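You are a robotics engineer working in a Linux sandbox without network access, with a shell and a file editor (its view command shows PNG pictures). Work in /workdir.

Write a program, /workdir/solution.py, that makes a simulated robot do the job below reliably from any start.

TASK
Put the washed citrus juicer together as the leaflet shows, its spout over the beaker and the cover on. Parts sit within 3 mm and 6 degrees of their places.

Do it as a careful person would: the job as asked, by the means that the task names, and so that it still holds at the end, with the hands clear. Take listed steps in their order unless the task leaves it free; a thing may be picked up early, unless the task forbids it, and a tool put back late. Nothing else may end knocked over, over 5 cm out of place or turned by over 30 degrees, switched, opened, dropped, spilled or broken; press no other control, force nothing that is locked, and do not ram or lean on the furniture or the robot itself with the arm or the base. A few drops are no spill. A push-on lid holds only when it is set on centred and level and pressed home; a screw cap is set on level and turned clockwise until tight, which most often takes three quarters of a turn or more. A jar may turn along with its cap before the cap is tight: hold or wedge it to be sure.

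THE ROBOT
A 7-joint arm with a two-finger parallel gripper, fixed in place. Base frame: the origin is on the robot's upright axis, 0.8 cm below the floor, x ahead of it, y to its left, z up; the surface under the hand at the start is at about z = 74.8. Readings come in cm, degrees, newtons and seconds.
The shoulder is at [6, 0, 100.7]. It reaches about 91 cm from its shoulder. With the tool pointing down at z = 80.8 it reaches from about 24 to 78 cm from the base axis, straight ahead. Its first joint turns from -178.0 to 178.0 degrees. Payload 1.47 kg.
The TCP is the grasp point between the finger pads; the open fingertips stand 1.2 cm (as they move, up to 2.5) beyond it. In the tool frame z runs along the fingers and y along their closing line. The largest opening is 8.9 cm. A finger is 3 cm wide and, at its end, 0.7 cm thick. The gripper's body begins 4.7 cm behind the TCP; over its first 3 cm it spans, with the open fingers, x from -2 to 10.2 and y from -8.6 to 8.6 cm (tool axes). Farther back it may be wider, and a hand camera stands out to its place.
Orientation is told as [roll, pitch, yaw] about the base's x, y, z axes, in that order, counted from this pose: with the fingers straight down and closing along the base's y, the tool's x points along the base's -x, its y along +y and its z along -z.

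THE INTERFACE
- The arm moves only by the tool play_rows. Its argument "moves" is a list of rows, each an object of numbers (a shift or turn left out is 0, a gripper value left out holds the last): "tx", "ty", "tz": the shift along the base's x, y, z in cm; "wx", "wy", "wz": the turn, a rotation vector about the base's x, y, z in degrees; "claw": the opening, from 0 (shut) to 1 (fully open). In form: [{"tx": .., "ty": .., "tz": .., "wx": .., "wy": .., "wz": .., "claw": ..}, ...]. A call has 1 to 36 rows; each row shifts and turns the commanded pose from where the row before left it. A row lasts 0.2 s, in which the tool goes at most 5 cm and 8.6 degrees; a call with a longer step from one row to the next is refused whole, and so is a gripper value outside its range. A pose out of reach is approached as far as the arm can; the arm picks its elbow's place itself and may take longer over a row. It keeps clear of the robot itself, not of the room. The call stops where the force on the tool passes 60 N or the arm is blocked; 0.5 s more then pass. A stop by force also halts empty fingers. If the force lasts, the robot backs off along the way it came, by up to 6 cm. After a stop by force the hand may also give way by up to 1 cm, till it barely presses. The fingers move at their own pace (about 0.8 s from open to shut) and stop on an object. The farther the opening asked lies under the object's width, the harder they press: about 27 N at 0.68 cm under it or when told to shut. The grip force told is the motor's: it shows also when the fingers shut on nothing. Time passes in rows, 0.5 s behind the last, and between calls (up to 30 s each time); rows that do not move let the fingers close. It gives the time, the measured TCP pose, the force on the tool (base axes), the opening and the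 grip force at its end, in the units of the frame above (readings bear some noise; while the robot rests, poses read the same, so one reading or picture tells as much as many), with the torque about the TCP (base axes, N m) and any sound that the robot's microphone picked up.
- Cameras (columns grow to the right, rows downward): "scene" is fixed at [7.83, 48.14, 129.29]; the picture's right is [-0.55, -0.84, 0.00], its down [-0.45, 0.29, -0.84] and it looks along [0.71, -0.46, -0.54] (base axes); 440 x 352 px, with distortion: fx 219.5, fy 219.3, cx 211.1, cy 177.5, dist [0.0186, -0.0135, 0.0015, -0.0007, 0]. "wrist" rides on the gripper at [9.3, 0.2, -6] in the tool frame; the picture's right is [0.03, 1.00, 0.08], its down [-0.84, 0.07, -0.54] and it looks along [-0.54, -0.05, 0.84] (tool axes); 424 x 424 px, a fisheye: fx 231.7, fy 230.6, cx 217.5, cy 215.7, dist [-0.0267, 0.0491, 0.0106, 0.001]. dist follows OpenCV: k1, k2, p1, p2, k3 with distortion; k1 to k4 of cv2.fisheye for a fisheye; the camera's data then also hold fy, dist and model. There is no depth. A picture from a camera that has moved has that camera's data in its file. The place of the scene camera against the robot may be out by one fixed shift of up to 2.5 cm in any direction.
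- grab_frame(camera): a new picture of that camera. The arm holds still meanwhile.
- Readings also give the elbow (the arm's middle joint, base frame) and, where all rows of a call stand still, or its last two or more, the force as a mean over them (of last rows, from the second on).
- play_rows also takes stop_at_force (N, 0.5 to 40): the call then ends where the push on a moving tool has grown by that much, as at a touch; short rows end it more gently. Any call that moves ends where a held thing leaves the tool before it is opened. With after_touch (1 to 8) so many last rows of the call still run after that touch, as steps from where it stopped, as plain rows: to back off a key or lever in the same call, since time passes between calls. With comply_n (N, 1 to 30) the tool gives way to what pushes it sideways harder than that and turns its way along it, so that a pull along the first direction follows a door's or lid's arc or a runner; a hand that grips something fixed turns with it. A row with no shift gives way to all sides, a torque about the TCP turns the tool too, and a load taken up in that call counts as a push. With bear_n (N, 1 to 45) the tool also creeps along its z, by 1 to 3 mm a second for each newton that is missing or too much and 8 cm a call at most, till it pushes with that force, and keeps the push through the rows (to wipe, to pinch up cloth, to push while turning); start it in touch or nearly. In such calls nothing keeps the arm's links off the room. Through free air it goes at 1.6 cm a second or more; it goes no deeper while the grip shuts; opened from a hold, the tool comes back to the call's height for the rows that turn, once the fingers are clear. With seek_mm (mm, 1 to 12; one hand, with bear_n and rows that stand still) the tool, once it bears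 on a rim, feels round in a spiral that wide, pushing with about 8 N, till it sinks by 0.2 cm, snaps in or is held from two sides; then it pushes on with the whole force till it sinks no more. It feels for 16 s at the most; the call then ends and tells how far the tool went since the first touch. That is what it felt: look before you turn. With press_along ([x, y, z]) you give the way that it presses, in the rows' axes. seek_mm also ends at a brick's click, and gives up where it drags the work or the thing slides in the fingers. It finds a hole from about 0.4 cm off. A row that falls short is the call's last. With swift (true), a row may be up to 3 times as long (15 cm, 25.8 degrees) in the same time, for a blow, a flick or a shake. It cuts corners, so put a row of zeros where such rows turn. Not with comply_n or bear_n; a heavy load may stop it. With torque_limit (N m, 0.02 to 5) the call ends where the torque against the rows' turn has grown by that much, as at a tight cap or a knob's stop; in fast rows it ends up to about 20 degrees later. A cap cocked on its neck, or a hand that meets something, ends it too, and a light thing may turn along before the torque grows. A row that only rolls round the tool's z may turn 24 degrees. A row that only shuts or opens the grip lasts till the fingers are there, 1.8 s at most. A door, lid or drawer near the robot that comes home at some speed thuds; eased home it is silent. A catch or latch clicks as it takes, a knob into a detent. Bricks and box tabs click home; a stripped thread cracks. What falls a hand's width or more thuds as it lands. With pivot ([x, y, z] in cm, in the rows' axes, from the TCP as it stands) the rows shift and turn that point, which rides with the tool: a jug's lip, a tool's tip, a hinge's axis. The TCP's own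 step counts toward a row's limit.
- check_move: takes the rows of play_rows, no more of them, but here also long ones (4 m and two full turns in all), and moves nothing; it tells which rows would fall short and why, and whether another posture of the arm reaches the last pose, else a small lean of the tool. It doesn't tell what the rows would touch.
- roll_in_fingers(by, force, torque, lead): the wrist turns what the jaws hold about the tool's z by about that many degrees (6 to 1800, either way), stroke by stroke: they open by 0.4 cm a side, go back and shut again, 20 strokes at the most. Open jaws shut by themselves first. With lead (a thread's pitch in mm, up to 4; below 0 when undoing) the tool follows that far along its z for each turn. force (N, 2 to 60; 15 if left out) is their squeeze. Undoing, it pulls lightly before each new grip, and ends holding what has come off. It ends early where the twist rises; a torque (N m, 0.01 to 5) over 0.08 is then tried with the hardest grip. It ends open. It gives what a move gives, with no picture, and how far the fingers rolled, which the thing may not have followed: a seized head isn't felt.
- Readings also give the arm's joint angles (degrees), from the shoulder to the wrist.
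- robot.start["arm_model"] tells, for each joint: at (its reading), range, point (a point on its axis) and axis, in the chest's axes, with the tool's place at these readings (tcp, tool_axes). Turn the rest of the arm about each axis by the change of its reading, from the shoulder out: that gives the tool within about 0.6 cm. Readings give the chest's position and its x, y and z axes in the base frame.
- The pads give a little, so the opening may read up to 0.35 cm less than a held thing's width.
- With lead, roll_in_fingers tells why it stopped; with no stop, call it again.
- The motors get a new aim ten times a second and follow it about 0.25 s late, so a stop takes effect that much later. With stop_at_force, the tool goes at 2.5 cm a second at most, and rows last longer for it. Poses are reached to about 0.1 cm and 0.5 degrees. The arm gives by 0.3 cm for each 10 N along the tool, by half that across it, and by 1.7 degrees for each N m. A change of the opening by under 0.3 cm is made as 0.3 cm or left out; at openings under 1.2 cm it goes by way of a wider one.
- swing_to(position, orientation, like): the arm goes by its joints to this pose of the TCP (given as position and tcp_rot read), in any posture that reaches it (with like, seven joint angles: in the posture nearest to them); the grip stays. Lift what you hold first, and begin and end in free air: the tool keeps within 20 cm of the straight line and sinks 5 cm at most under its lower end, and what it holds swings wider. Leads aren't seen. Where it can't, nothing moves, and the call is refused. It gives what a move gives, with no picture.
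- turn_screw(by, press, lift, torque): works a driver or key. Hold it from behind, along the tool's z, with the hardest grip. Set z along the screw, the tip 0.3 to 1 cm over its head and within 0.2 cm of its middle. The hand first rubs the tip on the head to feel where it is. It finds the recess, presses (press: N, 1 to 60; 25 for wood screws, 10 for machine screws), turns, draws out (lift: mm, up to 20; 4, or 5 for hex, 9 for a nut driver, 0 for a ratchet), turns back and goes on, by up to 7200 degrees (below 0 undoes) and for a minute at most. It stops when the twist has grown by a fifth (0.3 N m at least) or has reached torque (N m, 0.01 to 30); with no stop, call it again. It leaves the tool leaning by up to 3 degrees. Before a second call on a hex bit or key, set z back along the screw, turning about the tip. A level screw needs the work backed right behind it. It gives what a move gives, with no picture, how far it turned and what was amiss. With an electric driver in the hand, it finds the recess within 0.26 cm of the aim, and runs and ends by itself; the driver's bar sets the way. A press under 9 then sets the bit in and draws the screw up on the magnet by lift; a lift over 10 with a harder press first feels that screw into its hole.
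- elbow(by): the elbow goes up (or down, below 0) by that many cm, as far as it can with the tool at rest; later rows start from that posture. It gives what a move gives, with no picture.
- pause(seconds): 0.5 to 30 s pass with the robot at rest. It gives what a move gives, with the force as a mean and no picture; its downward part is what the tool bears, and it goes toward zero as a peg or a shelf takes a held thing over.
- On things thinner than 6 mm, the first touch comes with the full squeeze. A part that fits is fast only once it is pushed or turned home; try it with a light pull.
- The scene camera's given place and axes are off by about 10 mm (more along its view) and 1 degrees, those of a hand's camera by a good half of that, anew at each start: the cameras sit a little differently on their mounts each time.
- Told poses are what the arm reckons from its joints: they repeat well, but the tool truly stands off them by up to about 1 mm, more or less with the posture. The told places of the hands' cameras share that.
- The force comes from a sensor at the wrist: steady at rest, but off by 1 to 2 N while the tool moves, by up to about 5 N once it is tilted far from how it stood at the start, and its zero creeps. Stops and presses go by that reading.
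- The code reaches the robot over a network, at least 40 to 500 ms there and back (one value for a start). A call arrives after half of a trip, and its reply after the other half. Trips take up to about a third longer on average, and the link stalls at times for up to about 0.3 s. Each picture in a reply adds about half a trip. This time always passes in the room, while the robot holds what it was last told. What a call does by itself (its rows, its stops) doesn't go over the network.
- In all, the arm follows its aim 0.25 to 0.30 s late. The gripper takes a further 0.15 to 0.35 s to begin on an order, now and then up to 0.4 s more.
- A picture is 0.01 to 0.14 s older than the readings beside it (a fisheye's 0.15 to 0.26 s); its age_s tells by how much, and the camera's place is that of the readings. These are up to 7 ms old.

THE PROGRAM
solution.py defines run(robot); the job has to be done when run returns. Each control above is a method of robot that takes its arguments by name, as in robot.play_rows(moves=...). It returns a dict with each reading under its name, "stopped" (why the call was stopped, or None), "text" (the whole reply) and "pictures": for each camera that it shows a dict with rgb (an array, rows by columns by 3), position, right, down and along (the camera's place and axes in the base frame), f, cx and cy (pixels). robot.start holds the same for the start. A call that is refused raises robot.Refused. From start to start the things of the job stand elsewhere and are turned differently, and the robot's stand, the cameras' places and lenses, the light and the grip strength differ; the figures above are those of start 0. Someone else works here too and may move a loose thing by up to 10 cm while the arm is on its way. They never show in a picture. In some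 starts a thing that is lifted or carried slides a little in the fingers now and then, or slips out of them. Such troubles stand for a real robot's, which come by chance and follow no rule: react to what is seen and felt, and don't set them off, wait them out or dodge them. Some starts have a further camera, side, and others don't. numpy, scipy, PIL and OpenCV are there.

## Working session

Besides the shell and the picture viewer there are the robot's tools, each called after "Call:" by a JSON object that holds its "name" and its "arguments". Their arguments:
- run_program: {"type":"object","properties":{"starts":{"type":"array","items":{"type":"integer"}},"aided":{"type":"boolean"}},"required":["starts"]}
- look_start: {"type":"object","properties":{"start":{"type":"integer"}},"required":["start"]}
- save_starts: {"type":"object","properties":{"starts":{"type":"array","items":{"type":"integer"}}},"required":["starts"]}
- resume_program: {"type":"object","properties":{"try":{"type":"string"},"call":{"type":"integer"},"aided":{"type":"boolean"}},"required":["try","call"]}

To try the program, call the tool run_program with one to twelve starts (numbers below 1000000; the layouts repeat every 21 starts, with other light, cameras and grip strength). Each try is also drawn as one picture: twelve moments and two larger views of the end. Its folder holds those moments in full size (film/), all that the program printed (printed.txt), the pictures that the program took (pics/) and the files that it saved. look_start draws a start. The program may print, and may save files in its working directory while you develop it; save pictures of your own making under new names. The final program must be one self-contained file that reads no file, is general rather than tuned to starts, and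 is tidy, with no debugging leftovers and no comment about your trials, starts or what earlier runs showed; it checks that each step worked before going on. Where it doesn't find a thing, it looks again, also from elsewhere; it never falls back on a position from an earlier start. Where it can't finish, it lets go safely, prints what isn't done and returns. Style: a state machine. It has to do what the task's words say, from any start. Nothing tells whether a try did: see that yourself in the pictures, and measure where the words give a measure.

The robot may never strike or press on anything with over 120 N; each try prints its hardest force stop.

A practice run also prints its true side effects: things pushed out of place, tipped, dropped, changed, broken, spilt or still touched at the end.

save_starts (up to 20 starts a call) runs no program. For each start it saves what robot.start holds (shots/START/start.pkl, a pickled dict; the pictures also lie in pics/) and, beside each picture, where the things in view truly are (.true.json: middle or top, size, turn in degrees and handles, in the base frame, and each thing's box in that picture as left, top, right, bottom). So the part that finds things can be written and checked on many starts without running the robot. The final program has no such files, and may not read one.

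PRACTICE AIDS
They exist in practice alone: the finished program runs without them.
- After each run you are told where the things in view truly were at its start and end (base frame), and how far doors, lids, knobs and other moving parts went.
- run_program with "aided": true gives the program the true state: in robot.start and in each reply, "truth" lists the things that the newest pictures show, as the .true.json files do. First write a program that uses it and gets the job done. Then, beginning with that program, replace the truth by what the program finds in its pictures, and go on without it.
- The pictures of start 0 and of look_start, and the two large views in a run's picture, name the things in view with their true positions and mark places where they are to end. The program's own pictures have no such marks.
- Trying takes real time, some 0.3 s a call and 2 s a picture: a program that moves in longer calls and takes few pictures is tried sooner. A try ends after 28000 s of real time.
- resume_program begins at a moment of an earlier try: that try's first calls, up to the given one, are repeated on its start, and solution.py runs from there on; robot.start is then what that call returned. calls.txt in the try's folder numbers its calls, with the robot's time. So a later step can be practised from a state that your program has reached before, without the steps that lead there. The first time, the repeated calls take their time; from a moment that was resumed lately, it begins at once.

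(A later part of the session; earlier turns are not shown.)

```bash
cd /workdir && cat src/c_vision.py
```

```text
# ---------------------------------------------------------------------------------------------
# Vision
# ---------------------------------------------------------------------------------------------

def sample(image, pixels, outside=0.0):
    """The image's values at a two-dimensional array of pixel positions."""
    return cv2.remap(image, pixels.astype(np.float32), None, cv2.INTER_LINEAR,
                     borderMode=cv2.BORDER_CONSTANT, borderValue=outside)


class View:
    """A picture with its camera; `hand` is the gripper that the camera rides on, if any."""

    def __init__(self, picture, hand=None, mount=np.zeros(6)):
        self.rgb, self.hand = np.asarray(picture["rgb"], np.float32), hand
        self.focus = np.array([picture["f"], picture.get("fy", picture["f"])])
        self.centre = np.array([picture["cx"], picture["cy"]])
        self.fisheye = picture.get("model") == "fisheye"
        self.distortion = np.r_[picture.get("dist", ()), np.zeros(5)][:5]
        left, _, right = np.linalg.svd(np.c_[picture["right"], picture["down"], picture["along"]])
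        self.told = shift(*picture["position"])
        self.told[:3, :3] = left @ right
        self.set_mount(mount)

    def set_mount(self, mount):
        """Corrects the told place of a hand camera by a motion in the tool frame."""
        self.pose = self.told
        if self.hand:
            self.pose = self.hand.pose @ motion(mount) @ inv(self.hand.pose) @ self.told
        self.eye = origin(self.pose)

    def project(self, points):
        x, y, z = np.moveaxis((points - self.eye) @ self.pose[:3, :3], -1, 0)
        k, radius = self.distortion, np.hypot(x, y) + 1e-9
        if self.fisheye:
            angle = np.arctan2(radius, z)
            spread = angle * np.polyval([k[3], k[2], k[1], k[0], 1], np.minimum(angle, 1.4) ** 2)
        else:
            slope = radius / np.maximum(z, 0.1 * radius)
            spread = slope * np.polyval([k[4], k[1], k[0], 1], np.minimum(slope, 1.4) ** 2)
        return np.stack([x, y], -1) * (spread / radius)[..., None] * self.focus + self.centre

    @cached_property
    def usable(self):
        """1 where the picture shows the room or the hand, 0 at its border and black corners."""
        rows, columns = np.indices(self.rgb.shape[:2])
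        off_axis = norm((np.stack([columns, rows], -1) - self.centre) / self.focus, axis=-1)
        return np.pad((off_axis < (1.06 if self.fisheye else 2))[4:-4, 4:-4], 4).astype(np.float32)

    def beside(self, image, things=()):
        """The image, blank (NaN) where it is not usable or shows the hand or these things."""
        mask = self.usable.copy()
        for thing in [*things, self.hand] if self.hand else things:
            for solid in thing.shape.solids:
                rim = transform(thing.frame, solid.silhouette(thing.locate(self.eye))[0])
                if len(rim):
                    cv2.fillPoly(mask, [self.project(rim).astype(np.int32)], 0)
        return np.where(cv2.erode(mask, np.ones((7, 7))) > 0, image, np.float32("nan"))

    @cached_property
    def light(self):
        return self.rgb.mean(axis=2) + 20

    @cached_property
    def orange(self):
        return self.rgb[..., 0] - self.rgb[..., 2]

    def channel(self, tone):
        """An image in which things of that tone are higher than what surrounds them."""
        image = self.orange if tone in (ORANGE, HOLE) else self.light
        return -image if tone in (DARK, HOLE) else image

    def relative(self, tone, blur):
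        """As `channel`, but blurred and free of the exposure."""
        light = cv2.GaussianBlur(self.light, (0, 0), blur)
        if tone in (ORANGE, HOLE):
            return 0.5 * cv2.GaussianBlur(self.channel(tone), (0, 0), blur) / light
        return -np.log(light) if tone == DARK else np.log(light)

    def feature(self, tone):
        """As `relative`, with images of edges and of stripes for the tones that have no sign."""
        if tone not in (EITHER, STRIPED):
            return self.relative(tone, 0.8)
        edges = np.hypot(*np.gradient(self.relative(LIGHT, 0.7)))
        if tone == EITHER:
            return 0.4 * np.log(cv2.GaussianBlur(edges, (0, 0), 1) + 0.01)
        stripes = cv2.morphologyEx(edges, cv2.MORPH_CLOSE, np.ones((3, 3)))
        return 0.2 * cv2.GaussianBlur(np.log(stripes + 0.03), (0, 0), 3)


@dataclass
class Outline:
    """The visible edges of a thing in one view; points and normals in the shape's frame."""
    points: np.ndarray
    normals: np.ndarray
    tones: np.ndarray
    share: float            # how much of the whole outline this is


def outline(thing, view, others=(), aloft=False):
    """Leaves out what is hidden, and edges between pieces of the same tone.

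    A light thing is sure to be lighter than its surroundings only on the tray, not `aloft`.
    """
    frame = thing.frame
    eye = thing.locate(view.eye)
    pieces = [piece for piece in thing.shape.pieces if piece.tone]
    rims = [piece.silhouette(eye) for piece in pieces]
    points, normals = (np.vstack(column) for column in zip(*rims))
    counts = [len(rim[0]) for rim in rims]
    owners, tones = np.repeat(pieces, counts), np.repeat([piece.tone for piece in pieces], counts)
    outer = np.repeat([isinstance(piece, Solid) for piece in pieces], counts)
    beside = points + normals * 0.011 * norm(points - eye, axis=1, keepdims=True)
    keep, unsure = np.ones(len(points), bool), outer & (tones == LIGHT) & aloft
    for solid in thing.shape.solids:
        merged = outer & (tones == solid.tone) & solid.meets(eye, beside)[0]
        keep &= ~(solid.meets(eye, points, -0.03)[1] | merged) | (owners == solid)
    whole = max(keep.sum(), 1)
    if keep.any():
        keep &= sample(view.usable, view.project(transform(frame, points))[None])[0] > 0.99
    sight = unit(thing.middle - view.eye)
    in_line = [other for other in others
               if norm(np.cross(other.middle - view.eye, sight)) < other.size + 2 * thing.size]
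    for other in in_line + ([view.hand] if view.hand and thing.shape is not view.hand.shape else []):
        into = inv(other.frame) @ frame
        for solid in other.shape.solids:
            hit, hidden = solid.meets(transform(into, eye), transform(into, points), 0.12)
            alike = hit & outer & (tones == solid.tone)
            unsure |= alike
            keep &= ~(hidden | alike & (other is view.hand))
    tones = np.where(unsure, EITHER, tones)
    return Outline(points[keep], normals[keep], tones[keep], keep.sum() / whole)


class Edges:
    """The edges of a view that lie within `window` pixels of an outline."""

    def __init__(self, thing, view, line, window):
        self.view, self.points = view, line.points
        pixels = view.project(transform(thing.frame, line.points))
        self.normals = unit(view.project(transform(thing.frame, line.points + 0.02 * line.normals))
                            - pixels)
        steps = span(window + 1, 0.25)
        across = pixels[:, None] + self.normals[:, None] * steps[:, None]
        along = (self.normals[:, ::-1] * [1, -1])[:, None]

        def falling(image, rows):
            strips = [sample(image, (across + k * along)[rows]) for k in span(1.5, 0.75)]
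            return -4 * gaussian_filter1d(np.mean(strips, 0), 2.4, axis=1, order=1, mode="nearest")

        slope = np.zeros(across.shape[:2])
        for tone in set(line.tones):
            rows = line.tones == tone
            slope[rows] = falling(view.channel(tone), rows)
            if tone == EITHER:
                slope[rows] = np.hypot(slope[rows], 0.6 * falling(view.orange, rows))
        best = (slope * np.exp(-0.5 * (steps / window) ** 2))[:, 3:-3].argmax(axis=1) + 3
        before, peak, after = (slope[np.arange(len(best)), best + k] for k in (-1, 0, 1))
        bend = np.minimum(before - 2 * peak + after, -1e-6)
        self.offsets = steps[best] + np.clip((before - after) / (8 * bend), -1, 1)
        self.pixels = pixels + self.normals * self.offsets[:, None]
        self.contrast = peak / sample(view.light, self.pixels[None], 255)[0]
        self.strength = np.clip((self.contrast - 0.012) / 0.035, 0, 1)
        self.nearness = np.exp(-(self.offsets / 1.5) ** 4)
        self.leverage = np.clip(abs(np.cross(line.points, line.normals)[:, 2]) - 0.45, 0, 1)

    def misfit(self, frame):
        return ((self.view.project(transform(frame, self.points)) - self.pixels) * self.normals).sum(1)


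def find_edges(thing, views, window, others=(), aloft=False):
    lines = [(view, outline(thing, view, others, aloft)) for view in views]
    return [Edges(thing, view, line, window) for view, line in lines if len(line.points) > 5]


def support(thing, views, others=(), aloft=False):
    """How well the pictures bear out that the thing is there, from 0 to 1."""
    found = find_edges(thing, views, 3, others, aloft)
    agreeing = sum(edges.strength @ edges.nearness for edges in found)
    return agreeing / (sum(len(edges.points) for edges in found) + 10)


def turn_evidence(thing, views, others=(), aloft=False):
    """How many clear edges are met among those that move when it turns about its upright."""
    return sum((np.tanh(edges.contrast / 0.1) * edges.nearness) @ edges.leverage
               for edges in find_edges(thing, views, 2, others, aloft))


def best_turn(thing, views, others=(), aloft=False):
    """The thing, turned about its upright so that its spout or ribs match best."""
    trials = [thing.at(thing.pose @ turn(Z * angle)) for angle in range(0, thing.shape.period, 3)]
    return max(trials, key=lambda trial: turn_evidence(trial, views, others, aloft), default=thing)


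def refine(values, spread, measure, windows):
    """Robust Gauss-Newton steps on values expected within `spread` of zero; 0 holds one fixed.

    measure(values, window) gives the edges' strengths and a function for their misfit.
    """
    free = np.flatnonzero(spread)
    prior = np.diag(1 / np.asarray(spread, float)[free] ** 2)
    for window in windows:
        strength, misfit = measure(values, window)
        if len(strength) < 10:
            break
        error = misfit(values)
        slopes = np.array([misfit(values + 1e-3 * np.eye(len(values))[i]) - error for i in free]) / 1e-3
        weighted = slopes * strength / (1 + (error / (0.3 * window)) ** 2)
        values[free] -= np.linalg.solve(weighted @ slopes.T + prior,
                                        weighted @ error + prior @ values[free])
    return values


def fit(thing, views, spread, others=(), aloft=False, axes=None, windows=(5, 3, 2, 2)):
    """Moves the thing onto its edges, by about `spread` (shifts, turns) along and about `axes`."""
    axes = shift(*origin(thing.pose)) if axes is None else axes
    if spread[5] and sum(edges.leverage.sum() for edges in find_edges(thing, views, 2, others)) < 12:
        spread = [*spread[:5], 0]

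    def moved(values):
        return thing.at(axes @ motion(values) @ inv(axes) @ thing.pose)

    def measure(values, window):
        found = find_edges(moved(values), views, window, others, aloft)
        return (np.concatenate([[]] + [edges.strength for edges in found]),
                lambda trial: np.concatenate([edges.misfit(moved(trial).frame) for edges in found]))

    return moved(refine(np.zeros(6), spread, measure, windows))


def calibrate(motor, views, mount, windows):
    """Fits the motor's pose and size and the camera's mount, with the fingers as a gauge."""
    def changed(values):
        for view in views:
            view.set_mount(values[:6])
        return Thing(motor.shape, motor.pose @ motion(values[6:12]), motor.scale + values[12])

    def measure(values, window):
        found = find_edges(changed(values), views, window)
        fingers = [edges for view in views for edges in find_edges(view.hand, [view], window)]

        def misfit(trial):
            frame = changed(trial).frame
            return np.concatenate([edges.misfit(frame) for edges in found]
                                  + [edges.misfit(edges.view.hand.pose) for edges in fingers])
        return np.concatenate([[]] + [edges.strength for edges in found + fingers]), misfit

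    spread = [0.6] * 6 + [2, 2, 2, 0, 0, 10, 0.05]
    values = refine(np.r_[mount, np.zeros(7)], spread, measure, windows)
    return changed(values), values[:6]


def scan(thing, views, poses, shifts, step, others=(), aloft=False):
    """The best match among the given poses, each tried with all the shifts (`step` apart)."""
    images, best, best_score = {}, thing, -np.inf
    for pose in poses:
        trial, total, count = thing.at(pose), np.zeros(len(shifts)), 10
        for view in views:
            line = outline(trial, view, others, aloft)
            thin = slice(None, None, 1 + len(line.points) // 120)
            points, tones = transform(trial.frame, line.points[thin]), line.tones[thin]
            gap = max(1.0, 0.6 * step * view.focus[0] / norm(thing.middle - view.eye))
            out = gap * unit(view.project(points + 0.02 * line.normals[thin] @ pose[:3, :3].T)
                             - view.project(points))
            for tone in set(tones):
                if (view, tone) not in images:
                    images[view, tone] = view.relative(tone, 0.6 * gap)
                rows, image = tones == tone, images[view, tone]
                pixels = view.project(points[rows] + shifts[:, None])
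                drop = np.nan_to_num(sample(image, pixels - out[rows], np.nan)
                                     - sample(image, pixels + out[rows], np.nan))
                total += np.tanh((abs(drop) - 0.04 if tone == EITHER else drop) / 0.25).sum(axis=1)
            count += len(points)
        if total.max() / count > best_score:
            best, best_score = thing.at(shift(*shifts[total.argmax()]) @ pose), total.max() / count
    return best


def ring_peaks(thing, views, reach, cell, allowed, others=()):
    """The likeliest places of an upright thing within `reach` of where it is thought to be."""
    tone, *slices = thing.shape.rings
    slices = np.array(slices) * thing.scale
    border = int(slices[:, 2].max() / cell) + 2
    steps = span(reach + border * cell, cell)
    plane = origin(thing.pose) + steps[:, None, None] * X + steps[:, None] * Y

    def shifted(array, offset=(0, 0)):
        i, j = border + np.round(np.asarray(offset[:2]) / cell).astype(int)
        return array[i:i + len(steps) - 2 * border, j:j + len(steps) - 2 * border]

    places = shifted(plane)
    total, weight = np.zeros(places.shape[:2]), np.full(places.shape[:2], 8.0)
    for view in views:
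        image = view.beside(view.feature(tone), others)
        maps = [sample(image, view.project(plane + Z * z), np.nan) for z in slices[:, 0]]
        height = view.eye[2] - thing.foot
        for way in map(direction, np.arange(0, 360, 22.5)):
            ahead = ((places - view.eye) @ way).astype(np.float32)
            shadows = [(ahead + np.float32((inner + outer) / 2)) * np.float32(height / (height - z))
                       for z, inner, outer in slices]
            longest = np.max(shadows, axis=0)
            for (_, inner, outer), level, shadow in zip(slices, maps, shadows):
                drop = shifted(level, way * inner) - shifted(level, way * outer)
                on_outline = (shadow > longest - 0.4) & np.isfinite(drop)
                total += np.where(on_outline, np.tanh(drop / 0.35), 0)
                weight += on_outline
    score = np.where(allowed(places), total / weight, 0)
    peaks = (score == maximum_filter(score, int(3 / cell))) & (score > 0.08)
    return places[peaks][np.argsort(-score[peaks])]


def home_in(thing, views, reach, step, others=(), turns=(0,), rise=0.1, aloft=False):
    """Scans about a thing's rough place, at these turns about the upright, and fits it."""
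    poses = [about(origin(thing.pose), turn(Z * angle)) @ thing.pose for angle in turns]
    shifts = box(span(reach, step), span(reach, step), [0])
    thing = scan(thing, views, poses, shifts, step, others, aloft)
    return fit(thing, views, [1, 1, rise, 0, 0, 10 if len(turns) > 1 else 0], others, aloft)


def search_tray(views, contents, table):
    """The rim of the tray that holds these things: the innermost dark rectangle round them."""
    middle = np.r_[np.mean([origin(thing.pose) for thing in contents], axis=0)[:2], table]
    depths, along = np.arange(4, 26, 0.2), span(9, 1)
    images = [view.beside(view.relative(DARK, 1), contents) for view in views]

    def side(angle):
        way = direction(angle)
        points = (middle + Z * TRAY_RIM / 2 + depths[:, None, None] * way
                  + along[:, None] * direction(angle + 90))
        level = np.hstack([sample(image, view.project(points), np.nan)
                           for view, image in zip(views, images)])
        drop = np.tanh((level[:-4] - level[4:]) / 0.12)
        score = np.nansum(drop, axis=1) / (np.isfinite(drop).sum(axis=1) + 4)
        score[depths[2:-2] < max((origin(thing.pose) - middle) @ way + 0.8 * thing.shape.girth
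                                 for thing in contents)] = 0
        peaks = (score == maximum_filter(score, 9)) & (score >= 0.45 * score.max())
        return score.max(), depths[2 + peaks.argmax()]

    scores, distances = np.transpose([side(angle) for angle in range(360)])
    angle = scores.reshape(4, 90).sum(axis=0).argmax()
    ahead, behind = distances[angle::90].reshape(2, 2)
    pose, half = shift(*middle) @ turn(Z * angle) @ shift(*(ahead - behind) / 2), (ahead + behind) / 2

    def changed(values):
        return Thing(tray_shape(*half + values[6:]), pose @ motion(values))

    def measure(values, window):
        found = find_edges(changed(values), views, window, contents)

        def misfit(trial):
            frame = pose @ motion(trial) @ np.diag([*(half + trial[6:]) / (half + values[6:]), 1, 1])
            return np.concatenate([edges.misfit(frame) for edges in found])
        return np.concatenate([[]] + [edges.strength for edges in found]), misfit

    values = refine(np.zeros(8), [1, 1, 0, 0, 0, 3, 1, 1], measure, (6, 4, 2))
    return Thing(rim_shape(*half + values[6:]), pose @ motion(values))


def rough_mount(views):
    """The shift of the camera on its mount that brings the fingers to where they are seen."""
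    found = []
    for view in views:
        shifts = box(*[span(1.8, 0.2)] * 3) @ view.hand.pose[:3, :3].T
        seen = scan(view.hand, [view], [view.hand.pose], shifts, 0.2)
        found.append(origin(inv(seen.pose) @ view.hand.pose))
    return np.r_[np.median(found, axis=0), 0, 0, 0]
```

```bash
cd /workdir && cat src/d_arm.py src/e_bench.py
```

```text
# ---------------------------------------------------------------------------------------------
# The arm
# ---------------------------------------------------------------------------------------------

class Trouble(Exception):
    """A step did not go as planned."""


def told_pose(reply):
    pose = shift(*reply["position"])
    pose[:3, :3] = Rotation.from_euler("xyz", reply["tcp_rot"], degrees=True).as_matrix()
    return pose @ turn(Y * 180)


class Kinematics:
    """Which poses the arm reaches, and in which posture."""

    def __init__(self, start):
        model = start["arm_model"]
        chest = shift(*start["chest position"])
        chest[:3, :3] = np.transpose(start["chest axes"])
        self.rest, self.limits, self.tool = np.array(model["at"]), np.array(model["range"]), told_pose(start)
        self.points = transform(chest, model["point"])
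        self.axes = unit(np.array(model["axis"]) @ chest[:3, :3].T)
        self.shoulder = self.points[0]

    def outward(self, point):
        return (point - self.shoulder) * [1, 1, 0]

    def forward(self, joints):
        """The tool's pose, and a point on each joint's axis with that axis."""
        turns = Rotation.from_rotvec(self.axes * (joints - self.rest)[:, None], degrees=True)
        link, points, axes = np.eye(4), [], []
        for point, axis, matrix in zip(self.points, self.axes, turns.as_matrix()):
            points.append(transform(link, point))
            axes.append(link[:3, :3] @ axis)
            link[:3, :3] = link[:3, :3] @ matrix
            link[:3, 3] = points[-1] - link[:3, :3] @ point
        return link @ self.tool, np.array(points), np.array(axes)

    def solve(self, pose, joints, fixed):
        """The joints for a pose, starting from the given ones and keeping one fixed; or None."""
        joints, free = np.array(joints, float), np.arange(7) != fixed
        for _ in range(25):
            tool, points, axes = self.forward(joints)
            twist = np.radians(rotation_vector(pose @ inv(tool)))
            error = np.r_[origin(pose) - origin(tool), 30 * twist]
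            if norm(error) < 0.05:
                return wrap(joints)
            slopes = np.c_[np.cross(axes, origin(tool) - points), 30 * axes][free]
            step = np.degrees(np.linalg.solve(slopes @ slopes.T + 0.5 * np.eye(6), slopes @ error))
            joints[free] += step * min(1, 25 / abs(step).max())
        return None

    def elbow_up(self, pose, bend=35):
        """The joints for a pose with the elbow up and bent by at least `bend`; or None."""
        azimuth = bearing(self.outward(origin(pose)))
        joints = self.solve(pose, [azimuth, 25, 0, 95, 0, 70, azimuth - bearing(pose[:3, 0])], 2)
        return None if joints is None or joints[3] < bend else joints

    def posture(self, pose, bend=35):
        """As `elbow_up`, but with the elbow aside where the wrist would pass its limit."""
        joints = self.elbow_up(pose, bend)
        if joints is None or abs(joints[6]) < self.limits[6, 1] - 1:
            return joints
        joints[6] = np.sign(joints[6]) * (self.limits[6, 1] - 4)
        asides = [self.solve(pose, joints + [-swivel, 0, swivel, 0, 0, 0, 0], 6) for swivel in (60, -60)]
        return min((aside for aside in asides if aside is not None
                    and np.all((aside > self.limits[:, 0]) & (aside < self.limits[:, 1]))),
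                   key=lambda aside: norm(aside - joints), default=None)

    def drawn_in(self, pose):
        """The pose, moved toward the shoulder as far as is needed to reach it."""
        inward = -unit(self.outward(origin(pose)))
        for distance in np.arange(0, 45):
            if self.elbow_up(shift(*inward * distance) @ pose) is not None:
                return shift(*inward * distance) @ pose
        raise Trouble("a pose is out of reach")


class Arm:
    """Moves the tool, and keeps the newest readings and the commanded pose (`aim`)."""

    def __init__(self, robot):
        self.robot, self.kinematics = robot, Kinematics(robot.start)
        self.note(robot.start)

    def note(self, reply, aim=None):
        """Keeps a reply's readings; tells whether its call ran to the end."""
        self.pose, self.opening = told_pose(reply), reply["grip_width"]
        self.joints, self.squeeze = np.array(reply["joint angles"]), reply["gripper_force"]
        arrived = not reply.get("stopped") and "out of reach" not in reply.get("text", "")
        self.aim = aim if arrived and aim is not None else self.pose
        if arrived and aim is not None: trace("         off", origin(self.pose) - origin(aim), rotation_vector(self.pose @ inv(aim)))  # DEV
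        return arrived

    @property
    def hand(self):
        return Thing(hand_shape(round(self.opening, 2)), self.pose)

    def move(self, *poses, stride=3.0, **options):
        """Goes through the poses in straight lines; tells whether it came to the end."""
        rows = []
        for start, end in zip((self.aim,) + poses, poses):
            change = np.r_[origin(end) - origin(start), rotation_vector(end @ inv(start))]
            count = 1 + int(max(norm(change[:3]) / stride, norm(change[3:]) / 6))
            row = dict(zip(("tx", "ty", "tz", "wx", "wy", "wz"), (change / count).tolist()))
            rows += [row] * count
        rows.append({"tz": 0.0})
        return all(self.note(self.robot.play_rows(moves=rows[i:i + 36], **options), poses[-1])
                   for i in range(0, len(rows), 36))

    def feel(self, *poses, stride=0.5, force=4.0):
        """As `move`, but slowly, and stopping at a touch."""
        return self.move(*poses, stride=stride, stop_at_force=force)

    def seek(self, force=3.0, reach=0.4):
        """Bears down lightly and feels round for the place where the load sinks in."""
        self.note(self.robot.play_rows(moves=[{"tz": 0.0}] * 3, bear_n=force, seek_mm=10 * reach,
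                                       press_along=[0, 0, -1]))

    def swing(self, pose, joints):
        """Goes by the joints; tells whether it arrived."""
        angles = Rotation.from_matrix((pose @ turn(Y * 180))[:3, :3]).as_euler("xyz", degrees=True)
        reply = self.robot.swing_to(position=origin(pose).tolist(), orientation=angles.tolist(),
                                    like=joints.tolist())
        return self.note(reply, pose)

    def open_to(self, opening):
        claw = float(np.clip(opening / FULL_OPENING, 0, 1))
        self.note(self.robot.play_rows(moves=[{"claw": claw}]), self.aim)

    def picture(self):
        self.note(self.robot.pause(seconds=0.5), self.aim)
        return self.robot.grab_frame(camera="wrist")["pictures"]["wrist"]



# ---------------------------------------------------------------------------------------------
# The bench: what stands where, and how the hand gets about over it
# ---------------------------------------------------------------------------------------------

HEADROOM = 3.0              # between the highest thing and whatever travels over it
SQUARE = ("drip pan", "drip grid")


class Bench:
    def __init__(self, arm, start):
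        self.arm, self.kinematics = arm, arm.kinematics
        self.things = {}                    # by name; a part that is lost or held is not here
        self.sightings = {}                 # the views that show a loose part at its place
        self.seated = []                    # the names of the parts that are on the motor
        self.trays = []
        self.load = None                    # what the fingers hold, in the tool frame
        self.explored = self.kinematics.shoulder[None]
        self.mount = np.zeros(6)
        self.camera = transform(inv(arm.pose), start["pictures"]["wrist"]["position"])
        self.fixed_cameras = [np.array(picture["position"])
                              for name, picture in start["pictures"].items() if name != "wrist"]

    @property
    def motor(self):
        return self.things["motor"]

    @property
    def juicer(self):
        return self.motor.joined([self.things[name] for name in self.seated])

    @property
    def table(self):
        return self.motor.pose[2, 3]

    @property
    def held(self):
        return self.load.at(self.arm.pose @ self.load.pose)

    def others(self, *names):
        """All that stands on the table, but for the named things."""
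        return [thing for name, thing in self.things.items() if name not in names] + self.trays

    def floor(self, point):
        """The height of the tray or the table under a point."""
        return self.table + TRAY_FLOOR * any(
            np.all(abs(tray.locate(point)[:2]) < tray.shape.corners.max(axis=0)[:2])
            for tray in self.trays)

    def move_juicer(self, pose):
        """Notes the motor's new pose; the parts on it go along."""
        change = pose @ inv(self.motor.pose)
        for name in ["motor"] + self.seated:
            self.things[name] = self.things[name].at(change @ self.things[name].pose)

    # Getting about

    def underside(self, pose):
        """The height of the lowest point of the hand and its load."""
        points = hand_points(2.0)
        if self.load:
            points = np.vstack([points, self.load.corners])
        return transform(pose, points)[:, 2].min()

    def ascent(self, pose, headroom=HEADROOM):
        """The way up from a pose until all is cleared; it bends inward where the reach ends."""
        top = max((thing.top for thing in self.things.values()), default=0)
        rise = max(0, top + headroom - self.underside(pose))
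        return [self.kinematics.drawn_in(shift(z=height) @ pose)
                for height in np.linspace(0, rise, 2 + int(rise / 2.5))[1:]]

    def rise(self, headroom=HEADROOM):
        way = self.ascent(self.arm.aim, headroom)
        if way[-1][2, 3] > self.arm.aim[2, 3] + 0.3 and not self.arm.move(*way):
            raise Trouble("the hand was stopped on its way up")

    def travel(self, pose):
        """Goes up, and across to where the way down to the pose begins."""
        for headroom in (HEADROOM, HEADROOM + 6):
            self.rise(headroom)
            goal = self.ascent(pose, headroom)[-1]
            joints = self.kinematics.posture(goal)
            if joints is None:
                raise Trouble("no posture of the arm suits")
            heights = [self.underside(self.kinematics.forward(between)[0])
                       for between in np.linspace(self.arm.joints, joints, 12)]
            if min(heights) > min(heights[0], heights[-1]) - HEADROOM / 2:
                break
        if not self.arm.swing(goal, joints):
            raise Trouble("the hand was stopped on its way across")

    def descend(self, pose):
        """Goes down to a pose, stopping at a touch; tells whether it arrived."""
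        way = [stop for stop in self.ascent(pose)[::-1] if stop[2, 3] < self.arm.aim[2, 3] - 1]
        return self.arm.feel(*way, pose)

    def tightness(self, pose, width, name):
        """How close the hand comes to other things at this pose, and its best opening there."""
        def at(opening):
            points = transform(pose, np.vstack([hand_points(opening), hand_points(round(width, 1))]))
            rooms = {other: other.distance(points) for other in self.others(name)}
            if any(room < -0.15 and other not in self.trays for other, room in rooms.items()):
                return np.inf
            room = min(rooms.values())
            return 4 * max(1.2 - room, 0) + 100 * max(0.25 - room, 0) + 3 / (opening - width)

        openings = {min(round(width + spare, 1), FULL_OPENING) for spare in (1, 1.4, 2)}
        return min((at(opening), opening) for opening in openings)

    def strain(self, pose, thing, name):
        """How hard it is for the arm to lift a thing straight off, or lower it to, this pose."""
        tops = [other.top for other in self.others(name)
                if norm((other.middle - thing.middle)[:2]) < other.size + thing.size + 3]
        above = shift(z=max(tops + [thing.foot + 1.5]) + 1.5 - thing.foot) @ pose
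        postures = [self.kinematics.posture(end) for end in (pose, above)]
        if any(joints is None for joints in postures):
            return np.inf
        _, _, _, elbow, _, wrist, roll = abs(np.transpose(postures))
        sides = ConvexHull(self.explored[:, :2]).equations
        overhang = (transform(pose, hand_points(5.0))[:, :2] @ sides[:, :2].T + sides[:, 2]).max()
        forearm = transform(above, Z * np.arange(-30, 0, 5)[:, None])
        to_camera = min((norm(forearm - eye, axis=1).min() for eye in self.fixed_cameras), default=99)
        return np.maximum([0.3 * overhang, 0.5 * (16 - to_camera), 0.2 * (25 - wrist.min()),
                           0.05 * (55 - elbow.min()), 3 * (44 - elbow.min()),
                           0.002 * roll.max(), 0.06 * (roll.max() - 135)], 0).sum()

    # Looking

    def look(self):
        picture = self.arm.picture()
        return View(picture, self.arm.hand, self.mount)

    def look_at(self, point, side, tilt, distance):
        """A view of the point, with the camera turned by `side` from the far side of the hand."""
        heading = bearing(self.kinematics.outward(point)) + side
        sight = self.camera + distance * unit(np.array([-0.45, 0, 0.9]))
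        self.travel(shift(*point) @ tool_axes(heading, tilt) @ shift(*-sight))
        return self.look()

    def look_over(self, point, variation=0):
        """Three views of the place about a point, with the hand kept on the motor's side."""
        outward = self.kinematics.outward
        side = 1 if np.cross(outward(point), outward(self.motor.middle))[2] > 0 else -1
        return [self.look_at(np.r_[point[:2], self.table + 2], side * (angle - variation), tilt, far)
                for angle, tilt, far in ((130, 0, 35), (70, 5, 33), (0, 32, 33))]

    def search_motor(self, view, table):
        """The best match for the motor in one view, with its support."""
        def in_reach(places):
            distance = norm(self.kinematics.outward(places), axis=-1)
            return (distance > 25) & (distance < 82)

        motor = Thing(SHAPES["motor"], shift(self.kinematics.shoulder[0] + 25, 0, table), 1.03)
        found = [home_in(motor.at(shift(*peak)), [view], 1.5, 0.5, turns=range(0, 360, 15), rise=2)
                 for peak in ring_peaks(motor, [view], 75, 0.7, in_reach)[:4]]
        return max(((support(thing, [view]), thing) for thing in found), key=first, default=(0, None))

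    def search(self, name, views, middle):
        """Looks for a loose part that stands upright about a place, and notes it if it is there."""
        shape, others = SHAPES[name], self.others()
        sought = Thing(shape, shift(*middle[:2], self.table + TRAY_FLOOR), self.motor.scale)

        def vacant(places):
            return np.all([norm((places - origin(other.pose))[..., :2], axis=-1)
                           > other.shape.girth + shape.girth - 1 for other in self.things.values()], 0)

        def settled(peak):
            turns = np.arange(0, shape.period, 7.5) if name in SQUARE else (0,)
            thing = home_in(sought.at(shift(*peak)), views, 3.6 if name in SQUARE else 1.2, 0.2,
                            others, turns, rise=0.2)
            floor = self.floor(origin(thing.pose)) if self.trays else sought.foot
            return fit(thing.at(shift(z=floor - thing.foot) @ thing.pose), views,
                       [1, 1, 0, 0, 0, 0], others)

        peaks = ring_peaks(sought, views, 26, 0.3, vacant, others)
        for batch in (peaks[:3], peaks[3:7]):
            found = [(support(thing, views, others), thing) for thing in map(settled, batch)]
            score, thing = max(found, key=first, default=(0, None))
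            trace("search", name, np.round([f[0] for f in found], 2), thing=(name, thing))  # DEV
            if score > shape.proof:
                self.things[name] = thing if name in SQUARE else best_turn(thing, views, others)
                self.sightings[name] = list(views)
                return

    def forget_moved(self, views):
        """Forgets the loose parts that these views should show and do not; tells if there are any."""
        moved = []
        for name in set(self.things) - {"motor", *self.seated}:
            thing, others = self.things[name], self.others(name)
            clear = [view for view in views if norm(thing.middle - view.eye) < 42
                     and outline(thing, view, others).share > 0.8]
            seen = fit(thing, clear, [0.3, 0.3, 0, 0, 0, 0], others)
            if clear and support(seen, clear, others) < 0.75 * thing.shape.check:
                trace("moved", name, round(support(seen, clear, others), 2), thing=(name, seen))  # DEV
                moved.append(self.things.pop(name))
        return bool(moved)

    def track_part(self, name, view):
        """Refines the pose of a loose part with a new view; forgets the part if it has gone."""
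        thing, others = self.things.pop(name), self.others()
        seen = fit(thing, [view], [0.5, 0.5, 0, 0, 0, 3 * (name in SQUARE)], others)
        views = self.sightings[name] + [view]
        if thing.shape.period and name not in SQUARE:
            seen = fit(best_turn(seen, views, others), views, [0, 0, 0, 0, 0, 3], others, axes=seen.pose)
            seen = fit(seen, [view], [0.3, 0.3, 0, 0, 0, 0], others)
        score = max(support(seen, [view], others, aloft) for aloft in (False, True))
        trace("track", name, round(score, 2), origin(seen.pose) - origin(thing.pose), thing=(name, seen))  # DEV
        if score < thing.shape.check:
            raise Trouble(f"the {name} is not where it was")
        self.things[name], self.sightings[name] = seen, views

    def track_juicer(self, view, *in_front):
        """Refines the juicer's pose with a new view; tells whether it still stands there."""
        juicer, others = self.juicer, self.others("motor", *self.seated) + list(in_front)
        if len(outline(juicer, view, others).points) < 100:
            return True
        seen = fit(juicer, [view], [0.5, 0.5, 0, 0, 0, 3], others, aloft=True)
        trace("juicer", round(support(seen, [view], others, True), 2), origin(seen.pose) - origin(juicer.pose), thing=("motor", seen))  # DEV
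        if support(seen, [view], others, aloft=True) < juicer.shape.check:
            return False
        change = inv(juicer.pose) @ seen.pose
        trust = 1.0 if norm(seen.corners - juicer.corners, axis=1).max() > 0.4 else 0.5
        self.move_juicer(juicer.pose @ motion(trust * np.r_[origin(change), rotation_vector(change)]))
        return True

    def track_load(self, view):
        """Follows the load as it slides or tips in the fingers; tells whether it is seen there."""
        held, others = self.held, self.others()
        pads = self.arm.pose @ shift(z=fingertip(self.arm.opening) - 0.5)
        slides = box(span(0.9, 0.15), [0], span(1.8, 0.15)) @ pads[:3, :3].T

        def slid(tips, spread):
            poses = [pads @ turn(Y * tip) @ inv(pads) @ held.pose for tip in tips]
            return fit(scan(held, [view], poses, slides, 0.15, others, aloft=True),
                       [view], spread, others, aloft=True, axes=pads)

        guesses = [(0.0, fit(held, [view], [0.3, 0.3, 0, 0, 0, 0], others, aloft=True)),
                   (0.05, slid([0], [0.5, 0.2, 0.5, 0, 0, 0])),
                   (0.1, slid(span(24, 3), [0.5, 0.2, 0.5, 2, 5, 2]))]
        score, seen = max(((support(guess, [view], others, aloft=True) - doubt, guess)
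                           for doubt, guess in guesses), key=first)
        trace("load", np.round([support(g, [view], others, True) for _, g in guesses], 2), origin(seen.pose) - origin(held.pose), thing=(None, seen))  # DEV
        if score < 0.7 * held.shape.check:
            return False
        self.load = seen.at(inv(self.arm.pose) @ seen.pose)
        return True
```

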